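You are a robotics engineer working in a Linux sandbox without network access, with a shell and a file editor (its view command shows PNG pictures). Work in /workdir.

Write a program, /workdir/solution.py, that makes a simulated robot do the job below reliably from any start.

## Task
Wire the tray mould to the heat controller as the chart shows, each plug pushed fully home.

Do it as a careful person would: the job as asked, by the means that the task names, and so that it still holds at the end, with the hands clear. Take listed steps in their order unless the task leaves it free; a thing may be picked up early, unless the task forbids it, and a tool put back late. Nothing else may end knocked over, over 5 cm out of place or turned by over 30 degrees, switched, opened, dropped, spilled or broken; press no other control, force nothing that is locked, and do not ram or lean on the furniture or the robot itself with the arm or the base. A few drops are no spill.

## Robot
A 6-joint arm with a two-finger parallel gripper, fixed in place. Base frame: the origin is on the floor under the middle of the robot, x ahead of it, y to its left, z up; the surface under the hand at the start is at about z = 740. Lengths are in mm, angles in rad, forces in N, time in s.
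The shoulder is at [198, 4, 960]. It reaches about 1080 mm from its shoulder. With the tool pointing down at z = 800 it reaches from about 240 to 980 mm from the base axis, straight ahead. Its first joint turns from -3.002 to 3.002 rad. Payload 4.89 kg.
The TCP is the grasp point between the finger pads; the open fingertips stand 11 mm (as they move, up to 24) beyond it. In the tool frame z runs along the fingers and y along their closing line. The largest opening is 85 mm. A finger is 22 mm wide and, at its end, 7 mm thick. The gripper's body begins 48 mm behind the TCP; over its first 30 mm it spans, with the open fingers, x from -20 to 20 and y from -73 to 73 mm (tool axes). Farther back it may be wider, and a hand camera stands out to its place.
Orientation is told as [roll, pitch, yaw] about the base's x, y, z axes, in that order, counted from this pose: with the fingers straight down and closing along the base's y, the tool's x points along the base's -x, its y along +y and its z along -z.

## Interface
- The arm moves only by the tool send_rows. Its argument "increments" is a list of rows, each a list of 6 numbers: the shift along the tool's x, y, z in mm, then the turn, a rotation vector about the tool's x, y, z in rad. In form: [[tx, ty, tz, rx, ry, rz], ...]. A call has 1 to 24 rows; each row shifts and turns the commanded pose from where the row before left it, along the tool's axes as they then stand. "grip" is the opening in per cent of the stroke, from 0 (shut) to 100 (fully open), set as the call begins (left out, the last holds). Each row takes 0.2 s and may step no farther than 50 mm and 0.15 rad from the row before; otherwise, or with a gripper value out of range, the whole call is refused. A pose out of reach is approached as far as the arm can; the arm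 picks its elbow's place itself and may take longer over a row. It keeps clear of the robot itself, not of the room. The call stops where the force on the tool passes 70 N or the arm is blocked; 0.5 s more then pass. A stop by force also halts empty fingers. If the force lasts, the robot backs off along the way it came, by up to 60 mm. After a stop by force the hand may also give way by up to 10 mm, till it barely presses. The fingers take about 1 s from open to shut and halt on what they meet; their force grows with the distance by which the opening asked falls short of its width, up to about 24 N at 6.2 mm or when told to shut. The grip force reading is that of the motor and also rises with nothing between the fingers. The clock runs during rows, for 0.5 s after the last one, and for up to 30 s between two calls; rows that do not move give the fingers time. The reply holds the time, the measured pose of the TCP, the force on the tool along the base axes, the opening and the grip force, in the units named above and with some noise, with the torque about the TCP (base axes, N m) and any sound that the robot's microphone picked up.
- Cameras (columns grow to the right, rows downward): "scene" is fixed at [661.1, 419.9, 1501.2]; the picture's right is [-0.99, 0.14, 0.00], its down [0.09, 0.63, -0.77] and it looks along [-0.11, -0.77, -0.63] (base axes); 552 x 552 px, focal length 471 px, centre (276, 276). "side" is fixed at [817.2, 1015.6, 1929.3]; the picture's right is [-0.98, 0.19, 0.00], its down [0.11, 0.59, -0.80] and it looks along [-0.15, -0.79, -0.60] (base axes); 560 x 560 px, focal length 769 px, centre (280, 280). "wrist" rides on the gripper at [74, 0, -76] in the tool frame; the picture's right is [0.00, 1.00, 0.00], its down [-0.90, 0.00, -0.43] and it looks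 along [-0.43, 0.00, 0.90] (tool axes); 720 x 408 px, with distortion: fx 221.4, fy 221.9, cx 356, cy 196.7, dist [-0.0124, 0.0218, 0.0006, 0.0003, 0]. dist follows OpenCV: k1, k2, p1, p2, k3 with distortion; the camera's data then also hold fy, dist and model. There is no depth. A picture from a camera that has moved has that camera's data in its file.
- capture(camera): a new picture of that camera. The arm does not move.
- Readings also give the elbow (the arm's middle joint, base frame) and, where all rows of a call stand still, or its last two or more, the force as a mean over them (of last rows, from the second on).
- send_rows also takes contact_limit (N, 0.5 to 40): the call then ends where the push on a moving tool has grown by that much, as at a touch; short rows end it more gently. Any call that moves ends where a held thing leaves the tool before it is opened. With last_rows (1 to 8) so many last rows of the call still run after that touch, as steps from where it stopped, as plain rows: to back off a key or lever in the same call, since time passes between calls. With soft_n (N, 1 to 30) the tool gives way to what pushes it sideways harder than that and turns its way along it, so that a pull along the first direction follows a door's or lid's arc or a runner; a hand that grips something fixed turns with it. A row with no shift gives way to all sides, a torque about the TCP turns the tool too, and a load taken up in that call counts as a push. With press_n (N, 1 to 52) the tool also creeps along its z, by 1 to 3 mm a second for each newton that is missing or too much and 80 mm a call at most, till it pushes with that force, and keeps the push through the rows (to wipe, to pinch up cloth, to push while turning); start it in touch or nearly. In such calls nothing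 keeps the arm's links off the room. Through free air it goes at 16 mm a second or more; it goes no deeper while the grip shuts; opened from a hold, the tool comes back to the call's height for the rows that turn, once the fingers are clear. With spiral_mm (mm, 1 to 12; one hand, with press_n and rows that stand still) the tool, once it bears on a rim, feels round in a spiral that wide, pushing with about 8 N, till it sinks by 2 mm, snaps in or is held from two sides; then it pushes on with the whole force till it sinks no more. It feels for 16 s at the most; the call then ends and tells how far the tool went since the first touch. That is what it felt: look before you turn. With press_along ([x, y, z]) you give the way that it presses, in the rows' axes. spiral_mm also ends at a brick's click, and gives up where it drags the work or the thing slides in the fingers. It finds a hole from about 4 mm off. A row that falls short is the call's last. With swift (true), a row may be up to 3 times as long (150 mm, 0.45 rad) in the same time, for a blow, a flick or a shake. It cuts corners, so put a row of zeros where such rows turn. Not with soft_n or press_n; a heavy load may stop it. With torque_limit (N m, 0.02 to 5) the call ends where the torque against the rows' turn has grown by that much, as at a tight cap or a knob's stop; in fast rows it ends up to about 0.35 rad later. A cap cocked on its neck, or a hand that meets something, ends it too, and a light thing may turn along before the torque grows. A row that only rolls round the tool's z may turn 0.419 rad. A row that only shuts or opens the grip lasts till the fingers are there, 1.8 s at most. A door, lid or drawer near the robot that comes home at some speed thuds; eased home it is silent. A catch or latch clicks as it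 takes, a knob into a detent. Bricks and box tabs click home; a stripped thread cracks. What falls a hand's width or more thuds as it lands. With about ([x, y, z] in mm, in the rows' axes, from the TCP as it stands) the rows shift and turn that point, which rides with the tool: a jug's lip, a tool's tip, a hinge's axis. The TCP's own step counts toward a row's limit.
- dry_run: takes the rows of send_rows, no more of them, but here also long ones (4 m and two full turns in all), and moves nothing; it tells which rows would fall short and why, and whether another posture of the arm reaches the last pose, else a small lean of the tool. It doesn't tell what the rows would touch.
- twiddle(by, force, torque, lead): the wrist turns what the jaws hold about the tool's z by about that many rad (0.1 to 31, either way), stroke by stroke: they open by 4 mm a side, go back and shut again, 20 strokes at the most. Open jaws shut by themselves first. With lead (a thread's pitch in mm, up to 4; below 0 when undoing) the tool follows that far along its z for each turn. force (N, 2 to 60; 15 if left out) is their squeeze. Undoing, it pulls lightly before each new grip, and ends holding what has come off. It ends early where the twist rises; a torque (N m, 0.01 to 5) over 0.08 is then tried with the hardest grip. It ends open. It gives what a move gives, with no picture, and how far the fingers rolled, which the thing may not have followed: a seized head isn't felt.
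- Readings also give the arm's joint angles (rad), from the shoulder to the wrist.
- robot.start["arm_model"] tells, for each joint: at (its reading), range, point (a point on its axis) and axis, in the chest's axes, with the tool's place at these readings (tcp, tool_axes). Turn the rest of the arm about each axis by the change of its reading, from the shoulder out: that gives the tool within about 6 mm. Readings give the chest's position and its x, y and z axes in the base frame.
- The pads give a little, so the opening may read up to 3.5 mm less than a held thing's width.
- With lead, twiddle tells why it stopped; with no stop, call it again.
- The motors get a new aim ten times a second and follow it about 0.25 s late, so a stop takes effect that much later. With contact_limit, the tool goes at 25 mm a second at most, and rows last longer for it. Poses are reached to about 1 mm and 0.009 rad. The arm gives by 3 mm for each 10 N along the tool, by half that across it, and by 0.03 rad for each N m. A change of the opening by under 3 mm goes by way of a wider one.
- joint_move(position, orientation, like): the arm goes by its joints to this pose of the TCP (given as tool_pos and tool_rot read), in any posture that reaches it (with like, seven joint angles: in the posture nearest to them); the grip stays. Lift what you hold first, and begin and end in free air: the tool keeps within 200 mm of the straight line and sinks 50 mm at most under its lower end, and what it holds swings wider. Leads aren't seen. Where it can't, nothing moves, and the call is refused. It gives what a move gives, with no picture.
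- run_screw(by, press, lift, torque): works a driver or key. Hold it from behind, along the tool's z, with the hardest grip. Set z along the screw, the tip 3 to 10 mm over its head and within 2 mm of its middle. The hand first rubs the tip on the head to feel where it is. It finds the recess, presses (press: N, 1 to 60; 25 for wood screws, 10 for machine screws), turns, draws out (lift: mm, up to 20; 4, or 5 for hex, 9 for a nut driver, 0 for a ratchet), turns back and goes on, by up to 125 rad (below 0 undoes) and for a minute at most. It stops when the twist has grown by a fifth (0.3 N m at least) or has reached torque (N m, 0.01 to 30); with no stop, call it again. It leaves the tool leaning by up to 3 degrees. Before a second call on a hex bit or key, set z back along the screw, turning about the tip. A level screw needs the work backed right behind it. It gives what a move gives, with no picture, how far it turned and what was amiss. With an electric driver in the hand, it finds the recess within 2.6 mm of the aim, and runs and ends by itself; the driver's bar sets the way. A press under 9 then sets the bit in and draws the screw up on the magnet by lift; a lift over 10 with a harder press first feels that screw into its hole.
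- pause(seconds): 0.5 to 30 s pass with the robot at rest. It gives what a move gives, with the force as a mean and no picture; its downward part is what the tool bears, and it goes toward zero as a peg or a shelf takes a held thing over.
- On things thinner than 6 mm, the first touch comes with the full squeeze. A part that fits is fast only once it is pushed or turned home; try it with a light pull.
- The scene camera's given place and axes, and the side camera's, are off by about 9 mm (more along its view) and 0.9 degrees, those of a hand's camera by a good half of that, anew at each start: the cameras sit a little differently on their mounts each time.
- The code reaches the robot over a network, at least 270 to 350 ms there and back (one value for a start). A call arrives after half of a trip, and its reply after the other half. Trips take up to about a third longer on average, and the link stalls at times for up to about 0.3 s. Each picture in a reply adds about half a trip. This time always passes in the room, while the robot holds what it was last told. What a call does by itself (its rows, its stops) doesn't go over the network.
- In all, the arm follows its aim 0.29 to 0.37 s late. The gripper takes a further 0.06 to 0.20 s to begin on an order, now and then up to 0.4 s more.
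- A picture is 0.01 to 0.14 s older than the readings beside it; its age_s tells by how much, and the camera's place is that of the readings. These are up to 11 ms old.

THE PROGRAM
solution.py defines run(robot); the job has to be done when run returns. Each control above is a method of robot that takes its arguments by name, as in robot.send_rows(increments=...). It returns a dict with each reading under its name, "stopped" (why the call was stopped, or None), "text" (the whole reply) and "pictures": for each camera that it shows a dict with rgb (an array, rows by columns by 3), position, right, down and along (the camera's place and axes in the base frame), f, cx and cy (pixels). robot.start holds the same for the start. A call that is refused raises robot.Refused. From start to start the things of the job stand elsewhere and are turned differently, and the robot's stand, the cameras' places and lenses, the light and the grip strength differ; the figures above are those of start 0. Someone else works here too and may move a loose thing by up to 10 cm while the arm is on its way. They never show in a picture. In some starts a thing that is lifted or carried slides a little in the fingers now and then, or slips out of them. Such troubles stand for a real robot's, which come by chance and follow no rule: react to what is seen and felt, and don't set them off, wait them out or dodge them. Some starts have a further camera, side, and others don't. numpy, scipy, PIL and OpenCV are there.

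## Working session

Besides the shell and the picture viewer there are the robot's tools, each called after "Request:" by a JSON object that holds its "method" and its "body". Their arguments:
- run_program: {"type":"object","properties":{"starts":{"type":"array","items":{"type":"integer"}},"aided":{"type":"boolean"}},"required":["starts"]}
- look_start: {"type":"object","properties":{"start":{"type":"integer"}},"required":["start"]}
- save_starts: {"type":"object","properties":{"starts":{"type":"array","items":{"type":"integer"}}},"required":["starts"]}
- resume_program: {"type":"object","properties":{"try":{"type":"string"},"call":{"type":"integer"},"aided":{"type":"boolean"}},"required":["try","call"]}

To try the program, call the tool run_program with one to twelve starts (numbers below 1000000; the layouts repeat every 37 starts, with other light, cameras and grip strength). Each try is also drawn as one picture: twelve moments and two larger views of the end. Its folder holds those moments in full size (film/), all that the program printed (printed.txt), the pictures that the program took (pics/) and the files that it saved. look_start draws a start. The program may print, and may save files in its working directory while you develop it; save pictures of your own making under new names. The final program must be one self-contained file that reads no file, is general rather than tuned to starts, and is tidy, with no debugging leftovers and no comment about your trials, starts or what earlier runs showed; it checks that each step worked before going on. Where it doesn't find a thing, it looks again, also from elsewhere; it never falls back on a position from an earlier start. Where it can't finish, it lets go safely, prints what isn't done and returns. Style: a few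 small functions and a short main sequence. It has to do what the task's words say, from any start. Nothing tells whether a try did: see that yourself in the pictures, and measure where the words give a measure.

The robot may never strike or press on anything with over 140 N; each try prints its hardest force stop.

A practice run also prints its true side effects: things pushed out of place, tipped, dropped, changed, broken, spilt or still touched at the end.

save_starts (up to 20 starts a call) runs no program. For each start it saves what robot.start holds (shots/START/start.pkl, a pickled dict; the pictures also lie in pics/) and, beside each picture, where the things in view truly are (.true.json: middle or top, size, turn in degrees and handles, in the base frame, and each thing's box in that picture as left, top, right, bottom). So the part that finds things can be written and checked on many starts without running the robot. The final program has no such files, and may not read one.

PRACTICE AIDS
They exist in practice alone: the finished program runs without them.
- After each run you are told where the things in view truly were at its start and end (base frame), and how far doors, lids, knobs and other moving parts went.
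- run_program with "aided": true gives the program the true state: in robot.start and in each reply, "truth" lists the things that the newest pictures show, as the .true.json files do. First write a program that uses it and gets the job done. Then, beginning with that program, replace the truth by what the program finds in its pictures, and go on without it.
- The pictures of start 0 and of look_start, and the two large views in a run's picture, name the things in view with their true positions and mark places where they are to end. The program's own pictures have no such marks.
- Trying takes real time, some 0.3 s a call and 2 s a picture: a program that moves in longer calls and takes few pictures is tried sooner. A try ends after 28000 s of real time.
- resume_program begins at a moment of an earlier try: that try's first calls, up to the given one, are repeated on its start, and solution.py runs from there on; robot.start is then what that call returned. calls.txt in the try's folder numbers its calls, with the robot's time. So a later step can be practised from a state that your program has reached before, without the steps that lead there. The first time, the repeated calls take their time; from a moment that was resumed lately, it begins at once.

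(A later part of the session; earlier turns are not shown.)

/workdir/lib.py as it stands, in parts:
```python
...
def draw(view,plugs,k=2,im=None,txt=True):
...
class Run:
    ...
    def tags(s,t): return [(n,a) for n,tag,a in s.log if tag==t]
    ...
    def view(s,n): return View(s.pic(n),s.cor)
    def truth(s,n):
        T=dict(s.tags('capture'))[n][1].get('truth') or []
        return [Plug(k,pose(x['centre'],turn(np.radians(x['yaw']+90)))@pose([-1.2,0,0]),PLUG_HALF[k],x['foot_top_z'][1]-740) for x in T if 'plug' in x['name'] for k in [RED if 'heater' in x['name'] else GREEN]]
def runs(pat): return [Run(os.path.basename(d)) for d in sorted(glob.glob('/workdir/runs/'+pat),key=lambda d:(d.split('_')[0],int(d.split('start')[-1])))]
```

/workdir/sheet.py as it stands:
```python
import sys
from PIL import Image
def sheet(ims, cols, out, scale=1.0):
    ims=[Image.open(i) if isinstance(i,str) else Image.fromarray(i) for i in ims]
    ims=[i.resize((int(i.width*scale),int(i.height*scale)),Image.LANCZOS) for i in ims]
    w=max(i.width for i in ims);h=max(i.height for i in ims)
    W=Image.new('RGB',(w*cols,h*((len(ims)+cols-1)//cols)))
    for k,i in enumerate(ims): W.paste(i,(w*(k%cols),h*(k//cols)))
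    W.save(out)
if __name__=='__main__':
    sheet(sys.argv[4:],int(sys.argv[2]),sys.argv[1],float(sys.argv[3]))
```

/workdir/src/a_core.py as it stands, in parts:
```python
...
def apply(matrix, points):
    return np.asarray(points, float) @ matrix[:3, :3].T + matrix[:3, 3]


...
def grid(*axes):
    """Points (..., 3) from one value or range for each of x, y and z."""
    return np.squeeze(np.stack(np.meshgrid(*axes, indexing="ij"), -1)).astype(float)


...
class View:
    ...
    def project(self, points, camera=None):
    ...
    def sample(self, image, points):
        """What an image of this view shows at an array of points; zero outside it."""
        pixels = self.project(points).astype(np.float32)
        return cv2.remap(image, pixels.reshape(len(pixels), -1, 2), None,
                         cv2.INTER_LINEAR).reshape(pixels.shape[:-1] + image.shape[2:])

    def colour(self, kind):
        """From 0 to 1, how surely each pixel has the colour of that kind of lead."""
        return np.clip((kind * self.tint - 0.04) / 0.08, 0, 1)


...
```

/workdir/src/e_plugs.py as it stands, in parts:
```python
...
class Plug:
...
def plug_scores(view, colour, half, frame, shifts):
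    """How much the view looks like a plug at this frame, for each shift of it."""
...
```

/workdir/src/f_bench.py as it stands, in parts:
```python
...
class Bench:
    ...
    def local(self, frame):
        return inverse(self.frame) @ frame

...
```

```bash
cd /workdir; for d in runs/008_*; do echo $d; grep -E "=====|FAILED|MOVE|AUDIT|Error" $d/out.txt | cut -c1-100 | tr '\n' ';'; echo; done; sed -n 8,75p runs/008_start0/out.txt | cut -c1-150
```

```text
runs/008_start0
[38 65] ===== S3;[40 70] MOVE to [-96.5 108.7   6.5   0.    0.   60.8];[55 95] ===== S3;[57 101] MOVE to [ -86.1 -253.5    6.5   -0.    -0.   -90.8];[73 127] ===== S3;[75 133] MOVE to [-90.2 288.1   6.5   0.    0.   88.7];[91 160] ===== S3;[130 231] ===== HA;[159 283] ===== H3;[189 338] ===== HB;[216 388] ===== S2;[218 393] MOVE to [-140.8  122.7   13.5   54.5   21.3   39. ];[227 408] FAILED the plug is not square between the fingers;[231 415] ===== S2;[233 420] MOVE to [-140.7  122.4   13.5   54.3   22.3   40.8];[242 435] FAILED the plug is not square between the fingers;[246 442] ===== S2;[248 447] MOVE to [-140.7  122.3   13.5   54.3   22.2   40.7];[257 462] FAILED the plug is not square between the fingers;[261 469] ===== S2;[263 474] MOVE to [-140.6  122.7   13.5   54.4   21.8   40. ];[272 489] FAILED the plug is not square between the fingers;[276 496] ===== S2;[278 501] MOVE to [-140.7  122.8   13.5   54.4   21.8   39.9];[287 516] FAILED the plug is not square between the fingers;[291 523] ===== S2;[293 528] MOVE to [-140.6  122.8   13.5   54.4   21.7   39.7];[299 539] FAILED the plug is not square between the fingers;[303 546] ===== S2;[305 551] MOVE to [-140.7  122.4   13.5   54.4   21.9   40.1];[313 565] FAILED the plug is not square between the fingers;
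runs/008_start18
[38 67] ===== S3;[40 73] MOVE to [-83.5 299.8   9.    0.    0.   89.9];[56 100] ===== S3;[58 107] MOVE to [ -94.8 -362.9    6.5    0.     0.   -87.7];[71 131] ===== S3;[73 137] MOVE to [-89.3 202.4   6.5   0.    0.   86.3];[86 159] ===== S3;[111 209] ===== HA;[140 264] ===== H3;[166 315] ===== HB;[191 365] ===== S2;[217 418] ===== HC;[219 424] MOVE to [-103.7 -200.9    9.     0.     0.   -76. ];[234 450] ===== HC;[262 504] ===== H2;[287 555] ===== SA;[313 606] ===== S1;[341 657] ===== SB;[343 663] MOVE to [-109.  -193.4    6.5    0.     0.   -78.6];[359 690] ===== SB;[385 743] ===== H1;[412 795] ===== SC;
runs/008_start5
[38 64] ===== S3;[40 71] MOVE to [-90.1 245.1   9.    0.    0.   84.9];[55 95] ===== S3;[57 101] MOVE to [-103.1 -201.4    6.5   -0.    -0.   -91.9];[71 124] ===== S3;[73 131] MOVE to [-83.5 332.5   6.5   0.    0.   86.9];[89 157] ===== S3;[118 211] ===== HA;[151 271] ===== H3;[184 331] ===== HB;[214 387] ===== S2;[247 449] ===== HC;[275 504] ===== H2;[308 564] ===== SA;[336 617] ===== S1;[368 676] ===== SB;[370 681] MOVE to [-173.1 -233.6    6.5    0.     0.   -89.1];[378 694] FAILED the plug is not square between the fingers;[382 701] ===== SB;[384 707] MOVE to [-140.1 -220.6    6.5    0.     0.   -83.5];[400 732] ===== SB;[433 792] ===== H1;[465 851] ===== SC;[467 857] MOVE to [ -88.9 -278.4    6.5    0.     0.   -89.4];[479 877] ===== SC;
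[38 65] pairing -1 kept 0 0.0 traced 14 51.74 min score 0.76
[38 65] ===== S3
[40 70] close [-51.5 123.7   6.5  -0.   -0.   60.8] 6.5 0.84
[40 70] MOVE to [-96.5 108.7   6.5   0.    0.   60.8]
[42 74] above [-0.2 -0.  -0.1 -1.4 -0.8  0.8] 0.95 0.94 grip [ -0.    3.    3.4 -22.5 -22.5 -88. ]
[47 82] down [-0.3  0.4  0.2 -0.  -0.2  0.3] [0.1, 0.5, 0.0]
[48 84] shut 34.1 [-0.4, 0.3, 1.7]
[55 95] pairing 1 kept 2 13.4 traced 2 59.63 min score 0.79
[55 95] pairing -1 kept 4 14.6 traced 4 59.28 min score 0.83
[55 95] ===== S3
[57 101] close [ -41.1 -253.5    6.5    0.    -0.   -90.8] 6.5 0.89
[57 101] MOVE to [ -86.1 -253.5    6.5   -0.    -0.   -90.8]
[59 104] above [-0.1  0.1 -0.1  1.2 -0.1 -1. ] 1.0 1.0 grip [ -0.   -3.    3.4  22.5 -22.5  88. ]
[65 114] down [-0.3  1.3  0.3  0.  -0.2  0.1] [-0.5, 0.1, 0.2]
[66 115] shut 34.1 [-0.5, -1.5, 1.7]
[68 120]   ! stopped in row 5: the force on the tool changed by as much as was asked; the commanded pos 
[73 127] pairing 1 kept 1 11.82 traced 1 59.31 min score 0.79
[73 127] pairing -1 kept 7 19.33 traced 7 59.36 min score 0.82
[73 127] ===== S3
[75 133] close [-30.2 288.1   6.5   0.   -0.   88.7] 6.5 0.99
[75 133] MOVE to [-90.2 288.1   6.5   0.    0.   88.7]
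[77 136] above [-0.1 -0.2 -0.2 -1.6 -0.2  0. ] 1.0 1.0 grip [ -0.    3.    3.4 -22.5 -22.5 -88. ]
[83 145] down [ 0.4 -0.4 -1.4  0.2  0.1  0.1] [-0.2, 0.4, -0.1]
[84 147] shut 33.7 [0.2, 0.5, 0.0]
[91 160] pairing 1 kept 2 20.58 traced 2 59.28 min score 0.78
[91 160] pairing -1 kept 8 16.53 traced 8 48.65 min score 0.83
[91 160] ===== S3
[93 165] close [-205.3  285.     6.5   -0.    -0.    90.1] 6.5 0.98
[95 170] above [ 0.1  0.1  0.4 -1.2 -1.1 -0.1] 1.0 1.0 grip [ -1.    0.   -2.3   0.  -14.3   0. ]
[101 180] down [-0.2  0.5  0.2  0.1  0.   0.3] [0.0, 0.5, 0.5]
[102 181] shut 24.7 [0.1, 0.8, 0.6]
[105 187] held [ 0.7 -0.3 -0.8 -0.  -8.3  0.3] 0.96 true [ 0.4 -0.5 -0.3] 90
[111 197] enter [-11.9   1.   -1.1  -0.1   1.1   0.2] [-14.5  -0.1   1.5]
[113 203]   ! stopped in row 3: it sank and bears again, or is held from two sides; the commanded pose i 
[114 204] spiral [-6.8  0.1  2.9  0.2  1.4  0.1]
[114 204]   push -6.79 0.59
[115 206]   push -6.34 19.55
[116 208]   push -5.8 22.38
[117 210]   push -5.44 24.3
[118 211]   push -4.99 27.53
[119 213]   push -4.54 27.72
[120 214]   push -3.48 27.48
[121 216]   push -1.05 26.22
[122 218]   !  snap
[122 218]   push -0.04 24.98
[123 219]   push 0.55 27.0
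[124 221]   push 1.38 26.86
[125 222]   push 1.54 26.71
[126 224]   eased [1.5 0.  0.  0.1 1.9 0.1] [-2.7 -0.6 -6.9]
[130 231] pairing 1 kept 2 20.6 traced 2 59.45 min score 0.77
[130 231] pairing -1 kept 10 13.04 traced 10 35.13 min score 0.82
[130 231] ===== HA
[132 236] close [-246.5 -261.9    9.     0.1   -0.   -89.4] 9.0 0.89
[134 241] above [-0.1 -0.   0.7  3.   0.8  2.8] 0.9 1.0 grip [ -1.1   0.   -4.5   0.  -14.3   0. ]
[140 250] down [ 1.   0.1 -0.1 -0.1 -0.   0.1] [0.0, -0.1, 0.6]
[141 252] shut 17.6 [-0.7, -0.5, 1.1]
[144 258] held [ 0.7 -0.1  0.4 -0.  -1.   0.2] 1.0 true [-0.3 -0.1  0.6] 90
[150 268] enter [-8.4  0.3 -0.2  0.3  0.1  0.6] [-2.9  2.6 -0.1]
[150 268]   push -8.36 2.92
[151 270]   push -5.18 9.71
[152 272]   !  snap
[152 272]   push -0.63 17.54
[153 274]   push -0.47 25.22
[154 275]   push -0.21 26.6
[155 277]   eased [-0.3  0.3 -0.6  0.2  0.6  0.3] [-1.8  1.9 -4.2]
[159 283] pairing 1 kept 5 13.4 traced 5 59.04 min score 0.77
[159 283] pairing -1 kept 4 19.95 traced 4 35.86 min score 0.83
[159 283] ===== H3
```

```bash
cd /workdir; cat >> lib.py <<'E'
def crop(v,P,c,k=2,w=300,h=300,txt=False):
    im=draw(v,P,k,txt=txt);c=np.int32(v.project(c)*k);im=np.pad(im,((h,h),(w,w),(0,0)));return im[c[1]+h//2:c[1]+h+h//2,c[0]+w//2:c[0]+w+w//2].copy()
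def tile(r,n,k=2,w=360,h=300):
    v=r.view(n);T=[(t,a) for m,t,a in r.log if m==n and t!='capture']
    P=[Plug(**a[0]) for t,a in T if t in('close','above','held')]
    im=crop(v,P,P[0].frame[:3,3],k,w,h) if P else crop(v,[],apply(v.pose,[0,0,100]),k,w,h)
    cv2.putText(im,'%s:%d %s'%(r.name[9:],n,T[0][0] if T else ''),(2,14),0,.5,(0,0,255));return im
def over(r,n,k=1.0):
    n=max(m for m,_ in r.tags('over') if m<=n);v=r.view(n);S=dict(r.tags('state')).get(n)
    im=draw(v,[Plug(**p) for L in S[0] for p in L] if S and k>1.2 else [],k,txt=False)[int(20*k):int(250*k),int(60*k):int(660*k)].copy()
    cv2.putText(im,'%s:%d'%(r.name[9:],n),(2,14),0,.5,(255,255,0));return im
E
python - <<'E'
from lib import *
r=Run('008_start0')
a=np.hstack([tile(r,n) for n,_ in r.tags('capture') if 217<n<236])
b=np.hstack([over(r,216),over(Run('008_start5'),999),over(Run('008_start18'),999)])
sheet([np.vstack([a,b])],1,'v/a.png')
E
grep -A7 "^\[218" runs/008_start0/out.txt | cut -c1-170; grep -h " held " runs/008*/out.txt | cut -d' ' -f3- | tr -s ' ' | paste - - 
```

```text
[218 393] close [-110.8  107.7   12.5   -0.2   -0.1   42.7] 12.5 0.52
[218 393] MOVE to [-140.8  122.7   13.5   54.5   21.3   39. ]
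[220 397] above [  2.8  -3.   -4.6 -22.8  -7.9  -0.2] 0.86 1.0 grip [ -0.    4.3   5.8 -22.5 -22.5 -88. ]
[226 406] down [-1.4  1.  -0.2  0.  -0.1  0.3] [0.8, -0.7, -0.2]
[227 408] shut 0.0 [0.1, -0.3, 0.2]
[227 408] FAILED the plug is not square between the fingers
[231 415] pairing 1 kept 1 17.45 traced 1 9.89 min score 0.77
[231 415] pairing -1 kept 8 16.1 traced 8 35.6 min score 0.68
[231 415] ===== S2
held [ 0.7 -0.3 -0.8 -0. -8.3 0.3] 0.96 true [ 0.4 -0.5 -0.3] 90	 ! stopped in row 3: it sank and bears again, or is held from two sides; the commanded pose i 
held [ 0.7 -0.1 0.4 -0. -1. 0.2] 1.0 true [-0.3 -0.1 0.6] 90	held [ 1.6 -0.3 0.2 -0.1 -0.4 0.5] 1.0 true [ 1.2 -0.4 -0.4] 90
held [ 0.8 -0.5 -0.1 0.1 -1.9 0.2] 1.0 true [-0.1 0.5 0.4] 90	held [ 1.1 0.4 -0.1 -0.1 -1.4 0.2] 0.98 true [-0.4 -0.5 0.1] 90
held [ 3.1 0.4 -1. 0.2 -1.6 -0.4] 0.96 true [ 0.4 -0. -0.7] 90	held [ 1.4 0.2 -0.9 -0. -1.9 0.1] 1.0 true [-0.7 0. -0. ] 90
held [ 1.7 0.2 -0.7 0.1 -2.9 -0.1] 0.91 true [-0.1 0.2 0. ] 90	held [ 1. 0.3 -0.2 -0.1 -1.9 0.1] 0.98 true [-0. 0.1 0.4] 90
held [ 2.6 0.2 -0.6 0.1 -3.3 -0.2] 1.0 true [ 0.2 -0. -0.3] 90	held [ 1.8 0.4 -0.8 -0.1 -2.4 0.2] 0.98 true [ 0.5 0.1 -0.3] 90
held [ 1.3 0.2 -0.3 0. -1.8 -0.1] 0.96 true [-0. 0.2 -0.5] 90	held [ 0.7 0.4 -0.4 -0.2 -1.6 0.2] 0.98 true None
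held [ 0.9 0.3 -0.1 -0. -1.8 -0.2] 0.98 true None	 ! stopped in row 3: it sank and bears again, or is held from two sides; the commanded pose i 
held [ 1.3 0.2 -1.6 0.1 -2.2 -0.2] 0.98 true [-0.5 -0.1 -0.6] 90	held [ 1.2 0.4 -0.1 0. -2.5 -0.1] 1.0 true [-0.3 -0.1 -0. ] 90
held [ 1.8 -0.2 -0.3 -0. -1.5 0.1] 0.92 true [ 0.7 0.1 -0.2] 90	held [ 1.7 -0.1 -0.7 0. 0.3 -0.1] 0.91 true [ 0.5 0.2 -0. ] 90
held [ 1.3 -0.2 -0.4 -0. -2.7 0.3] 0.94 true [ 0.5 -0. -0.1] 90	held [ 1.5 0. -0.7 -0. -4.3 0.1] 0.94 true [ 0.1 0.1 -0.3] 93
held [ 1.5 -0.5 -0.2 -0. 1.1 0.1] 1.0 true None	 ! stopped in row 3: it sank and bears again, or is held from two sides; the commanded pose i 
held [ 1.2 -0.1 -0.7 -0. -4.2 0.2] 0.87 true [ 0.8 -0. -0.4] 92	held [ 1.7 -0.4 -0.6 0. -1.8 0.2] 0.91 true [ 0.6 0.2 -0.8] 90
held [ 0.8 -0.1 0.1 0.1 -1.2 -0.1] 0.98 true [0.5 0.1 0.1] 90	held [ 1.5 -0.2 -0.4 -0.1 -1.5 0.3] 1.0 true [-0.5 0.5 -0.2] 90
 ! stopped in row 8: the held thing left the tool; the commanded pose is now the measured one 	held [ 1.2 -0.4 -0.1 0.1 -2.4 -0.2] 0.98 true [-1. -0.2 -0.5] 91
held [ 1.1 -0.2 -0.9 -0.1 -2.1 0.2] 0.98 true [-0.7 0. 0.2] 90	held [ 1.2 -0.2 -0.1 0. -2.3 -0.1] 0.98 true None
```

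View /workdir/v/a.png

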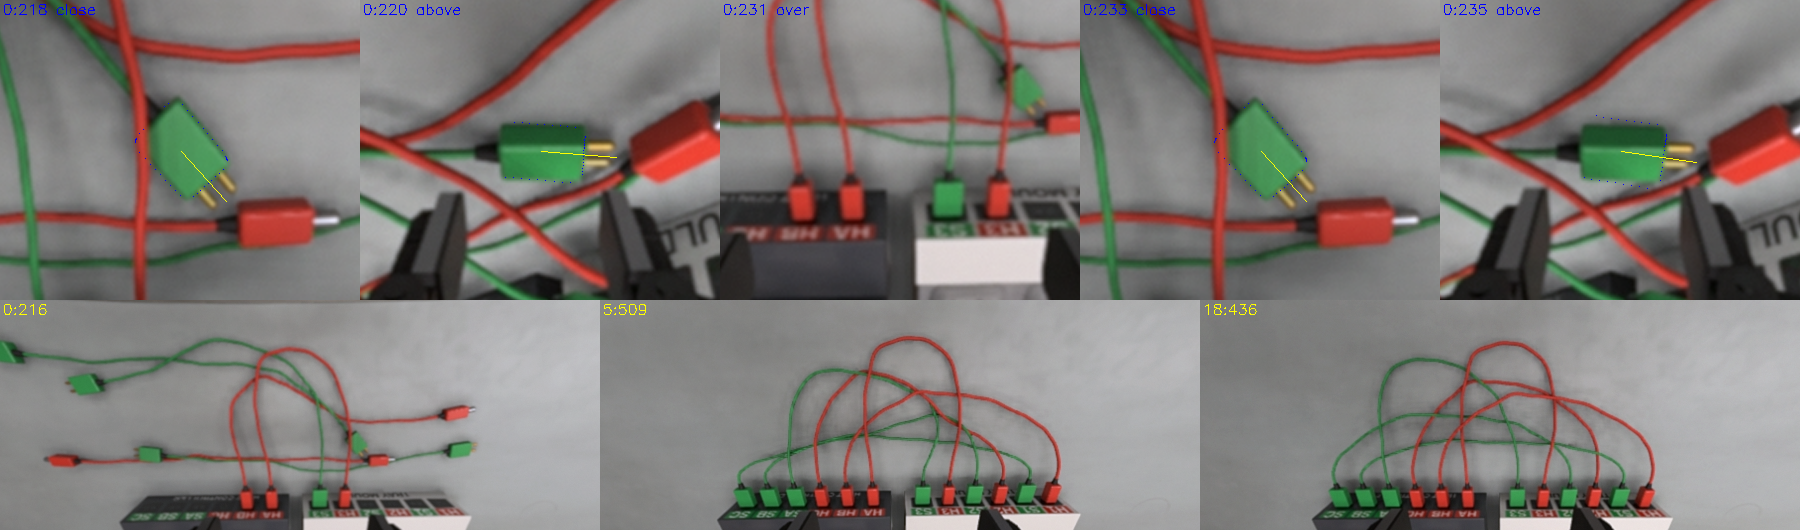

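```bash
cd /workdir; cat > ins.py <<'E'
import sys,glob,re
for f in sorted(glob.glob('runs/'+sys.argv[1]+'/out.txt')):
    t=open(f).read();print(f[5:-8])
    for b in t.split('=====')[1:]:
        if 'enter' not in b: continue
        g=lambda k:[re.sub(r'\s+',' ',l.split(k)[1]) for l in b.split('\n') if k in l]
        print(' ',b[1:3],'E',*g('enter'),'SPIRAL'*len(g('spiral')),len(g(' push ')),g(' push ')[-1:],'snap'*len(g('snap')),*g('eased')[-1:])
E
python ins.py '008_start5'; grep -h seat runs/008*/out.txt | cut -d' ' -f4- | tr -s ' '| paste - - ; grep -B7 -A1 -E "FAILED|left the tool" runs/008_start5/out.txt | cut -c1-150
```

```text
008_start5
  S3 E  [-7.7 -0.2 -0.3 0.2 -0.1 -0.1] [-3.6 0.3 0.5]  7 ['5.71 23.44'] snap  [ 5.6 0.4 -1.6 0.1 0.3 -0. ] [-3.4 -0.8 0.4]
  HA E  [-8.8 0.4 -0.6 -0.1 0.3 -0. ] [-2.2 0.9 1.2]  9 ['5.61 24.05'] snap  [ 5.5 0.3 -1.6 -0.1 0.7 -0.1] [-2.7 -0.4 -1.8]
  H3 E  [-9.6 0.1 -0.4 0.2 -0. -0.1] [-3.2 1.9 2.1]  9 ['5.51 23.48'] snap  [ 5.4 0.5 -1.2 0.1 0.6 -0.2] [-3.4 1.1 -0.8]
  HB E  [-9.4 0.1 0.5 0.2 0.3 0. ] [-2.4 2. -0.7]  8 ['6.32 23.51'] snap  [ 6.3 0.3 -1.6 0.1 0.8 -0.1] [-4.5 0.1 -4.5]
  S2 E  [-10.3 -0.9 -1. 0.1 1. 0. ] [-16.2 -2. 2.9] SPIRAL 8 ['5.87 23.6'] snap  [ 5.9 0. -1.3 -0.3 2.5 -0.3] [-2.3 -1.3 -3.3]
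  HC E  [-9.1 0.2 0.5 -0.2 0.1 0.1] [-3. 2.4 0.1]  8 ['5.48 23.75'] snap  [ 5.5 0.1 -1.2 -0.2 0.6 0.2] [-4.3 1.5 -1.9]
  H2 E  [-8.7 -0.3 0.3 0. 0.1 -0.1] [-3.4 1.2 0.5]  9 ['6.11 23.67'] snap  [ 6.1 -0. -1.9 0. 0.6 0. ] [-4.1 1.8 -1.5]
  SA E  [-8.7 0.9 0.2 -0.2 0.2 -0.4] [-3.8 -1.9 0.7]  8 ['5.5 23.69'] snap  [ 5.4 0.4 -0.9 -0.2 0.5 -0.2] [-4.1 -0.9 0.1]
  S1 E  [-8.2 -0.3 0.3 -0.3 0.3 0.1] [-2.8 0.5 0.3]  8 ['5.89 23.17'] snap  [ 5.8 0.4 -1.8 -0.2 0.3 0. ] [-4. -0.1 0.1]
  SB E  [-7.5 0.1 0.1 0.2 0.5 0.1] [-3.5 0.4 -0.8]  9 ['6.39 23.6'] snap  [ 6.3 0.1 -1.2 0.1 0.6 0.1] [-2.5 -0.2 -1.9]
  H1 E  [-9. 0.2 0.3 -0.1 0.1 0.3] [-3.9 -2. -0. ]  10 ['5.4 25.75'] snap  [ 5.3 0.2 -0.5 -0.1 0.4 0.3] [-2. -1.8 -3.2]
  SC E  [-8.8 0.3 -0.9 -0.2 -0.1 0. ] [-3.9 2.1 2.2]  8 ['5.15 23.11'] snap  [ 5. 0.4 -2. -0.2 0.1 -0. ] [-3.1 2.5 2.3]
H1 [0.5 0.3 0. 0.2 0. 0.1] 0.79 true [-1.3 -0.4 0.8] 88	S1 [ 0.9 -0. 0. -0. 0. 0.1] 1.0 true None
H2 [-0.4 -0.1 -0. -0.1 -0. 0. ] 0.98 true [-1.3 -0.1 -1.2] 92	S2 [ 0.9 0.9 -0. 0.1 0. 0. ] 0.98 true [-0.9 0.1 -0.2] 90
H3 [ 0.4 0.2 -0. 0. 0. -0.1] 1.0 true [-1.3 0.2 -0.2] 89	S3 [ 1.2 0. 0. -0. -0. 0.1] 1.0 true [-0.9 0.4 -0.2] 90
HA [-0.1 0.3 -0. 0.2 0. 0.1] 0.7 true [-1.3 -0.5 -0.2] 89	HB [ 7.4 0. 0. 0. 0. -0. ] 0.85 true [-1.3 -0.3 -0.2] 89
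HC [-0. -0.2 0. -0.1 0. 0.2] 0.79 true [-1.2 -0.2 -0.2] 89	SA [ 1. 0.4 0. 0.1 -0. -0.2] 0.82 true [-0.8 0. -0.2] 90
SB [ 0.4 0.3 0. 0. -0. -0.2] 0.82 true None	SC [ 1. -0.3 0. -0. -0. 0.3] 0.82 true [-0.7 0.3 -0.2] 90
H1 [-0.1 0.3 -0. 0.1 -0. 0.3] 0.77 true [-0.3 0.4 -0.3] 91	S1 [ 0.5 0.1 0. 0. -0. 0. ] 0.94 true [-0.6 -0.1 -0.3] 91
H2 [-0.2 -0.1 0. -0.1 -0. -0. ] 0.98 true [-1. 0. -0.3] 91	S2 [ 1.1 1. 0. 0.1 -0. -0.1] 0.92 true None
H3 [ 0.2 0.1 -0. 0.1 -0. -0.1] 1.0 true [-1. 0.4 -0.3] 91	S3 [ 0.7 -0.1 0. -0. -0.1 0.1] 0.98 true [-0.6 0.5 -0.3] 90
HA [-0.1 0.2 -0. 0.2 -0. 0.2] 0.7 true [-0.3 0.4 -0.3] 91	HB [7.5 0.1 0. 0. 0. 0. ] 0.87 true [-0.3 0.5 -0.3] 91
HC [ 0. 0. -0. -0.1 -0. 0.1] 0.79 true [-1. -0. -0.3] 91	SA [ 0.6 0.8 0. 0. -0. -0.1] 0.82 true [-0.5 0.1 -0.3] 91
SB [ 7.7 -0. 0. 0. -0. 0. ] 0.86 true [-0.5 0.3 -0.3] 91	SC [ 0.8 0. 0. -0. -0. 0.2] 0.82 true None
[368 676] pairing -1 kept 5 3.67 traced 5 3.77 min score 0.84
[368 676] ===== SB
[370 681] close [-128.1 -248.6    6.5    0.1   -0.   -89.1] 6.5 0.94
[370 681] MOVE to [-173.1 -233.6    6.5    0.     0.   -89.1]
[372 684] above [-0.1 -0.   0.4  5.5  0.  -0.3] 0.92 0.84 grip [ -0.   -3.    3.4  22.5 -22.5  88. ]
[375 690] down [ 1.5 -0.5  0.8 -0.1 -0.2 -0.2] [0.1, 1.2, -0.2]
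[376 692] shut 33.9 [-0.2, 0.2, 1.2]
[377 694]   ! stopped in row 8: the held thing left the tool; the commanded pose is now the measured one 
[378 694] FAILED the plug is not square between the fingers
[382 701] pairing 1 kept 2 17.45 traced 2 1.91 min score 0.87
```

```bash
cd /workdir; python - <<'E'
from lib import *
r=Run('008_start0');r5=Run('008_start5');r8=Run('008_start18')
ims=[tile(r,105,3),tile(r,144,3)]+[tile(r8,n,3) for n,_ in r8.tags('held')[:2]]+[tile(r5,r5.tags('held')[3][0],3)]
ims+=[tile(r5,n) for n,_ in r5.tags('capture') if 369<n<380 or 466<n<478]
sheet(ims,5,'v/a.png')
E
```

```text
(no output)
```

View /workdir/v/a.png

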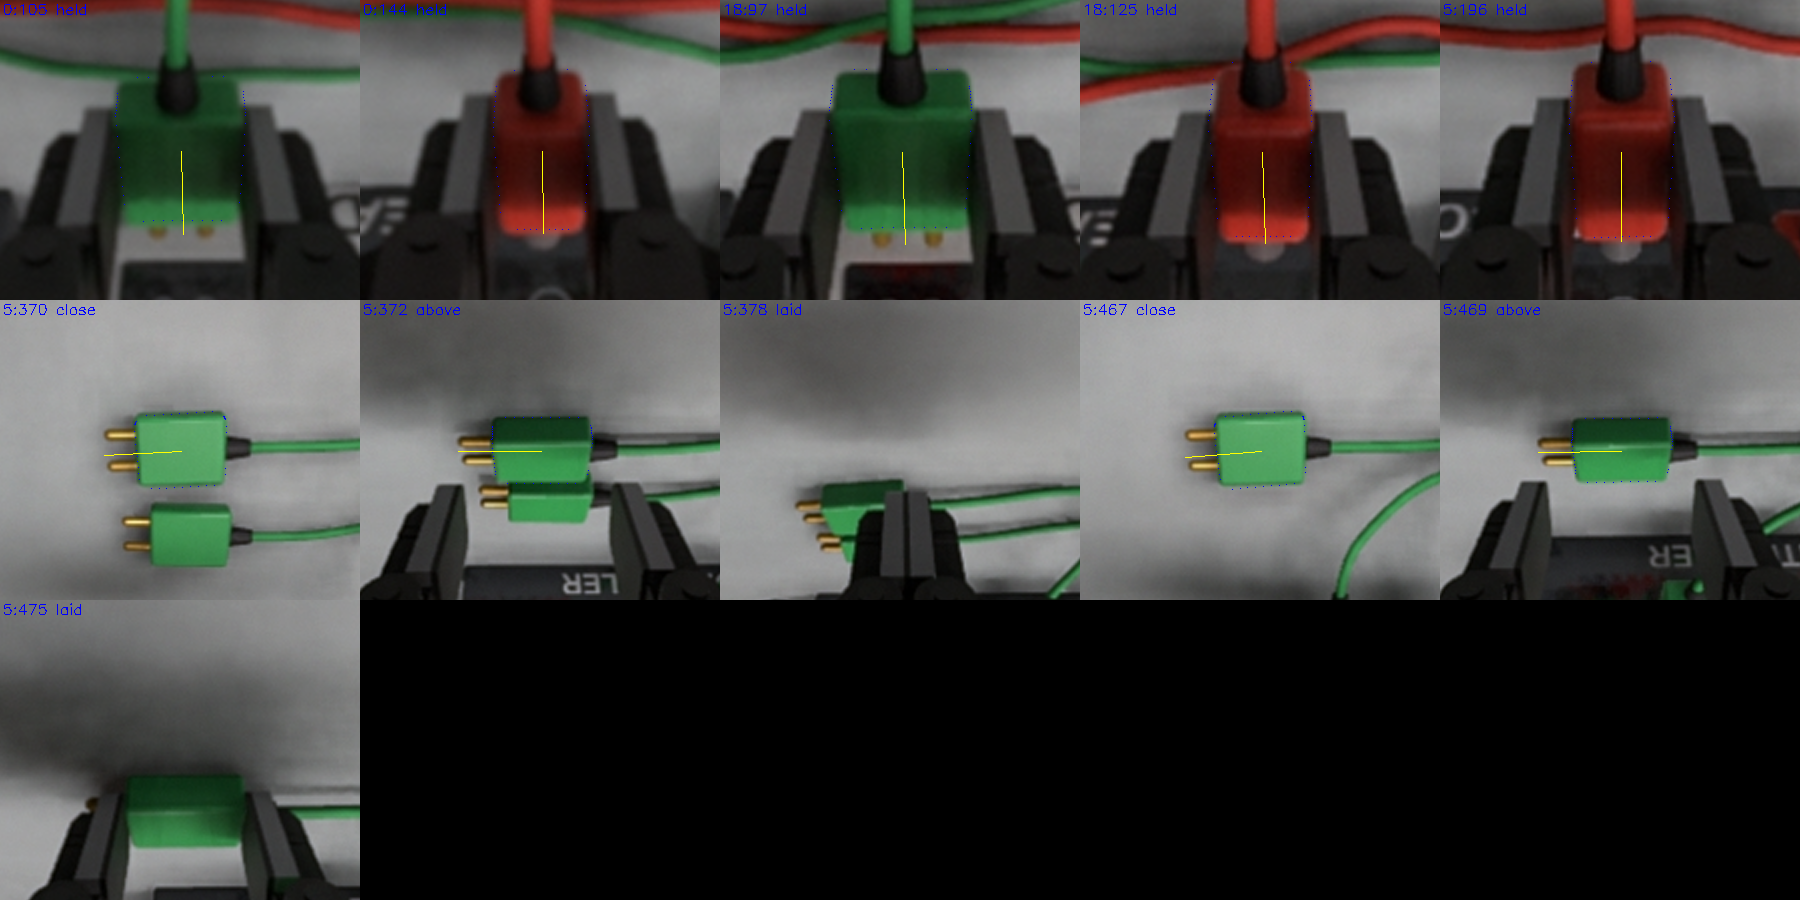

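```bash
cd /workdir; python - <<'E'
from lib import *
r=Run('008_start0');v=r.view(218);t=min(r.truth(218),key=lambda p:abs(r.bench.local(p.frame)[1,3]-107)+abs(r.bench.local(p.frame)[0,3]+110))
print(r.bench.local(t.frame)[:3,3],r.bench.local(v.pose)[:3,3],plug_scores(v,v.colour(-1),t.half,t.frame,np.zeros((1,3))))
print(v.sample(v.tint,apply(t.frame,grid([-12,0,12],[-10,-5,0,5,10],6.5))))
print([(r.bench.local(p['frame'])[:2,3],p['half'][2]) for p in dict(r.tags('state'))[216][0][1]])
for r in runs('008*'): print(max(a[1]['grasp_force'] for n,a in r.tags('send_rows')))
E
```

```text
[-105.21  105.23    5.92] [-156.44  103.02  202.67] [0.39]
[[ 0.26 -0.22 -0.24 -0.23 -0.22]
 [-0.26 -0.25 -0.26 -0.25 -0.24]
 [-0.28 -0.28 -0.27 -0.28 -0.24]]
[(array([-16.87,  42.05]), np.float64(6.5)), (array([-239.15, -398.88]), np.float64(6.5)), (array([ -87.81, -253.87]), np.float64(6.5)), (array([-200.95, -310.61]), np.float64(6.5)), (array([-88.03, 289.3 ]), np.float64(6.5)), (array([-103.83,  104.82]), np.float64(6.5))]
24.7
25.7
42.5
```

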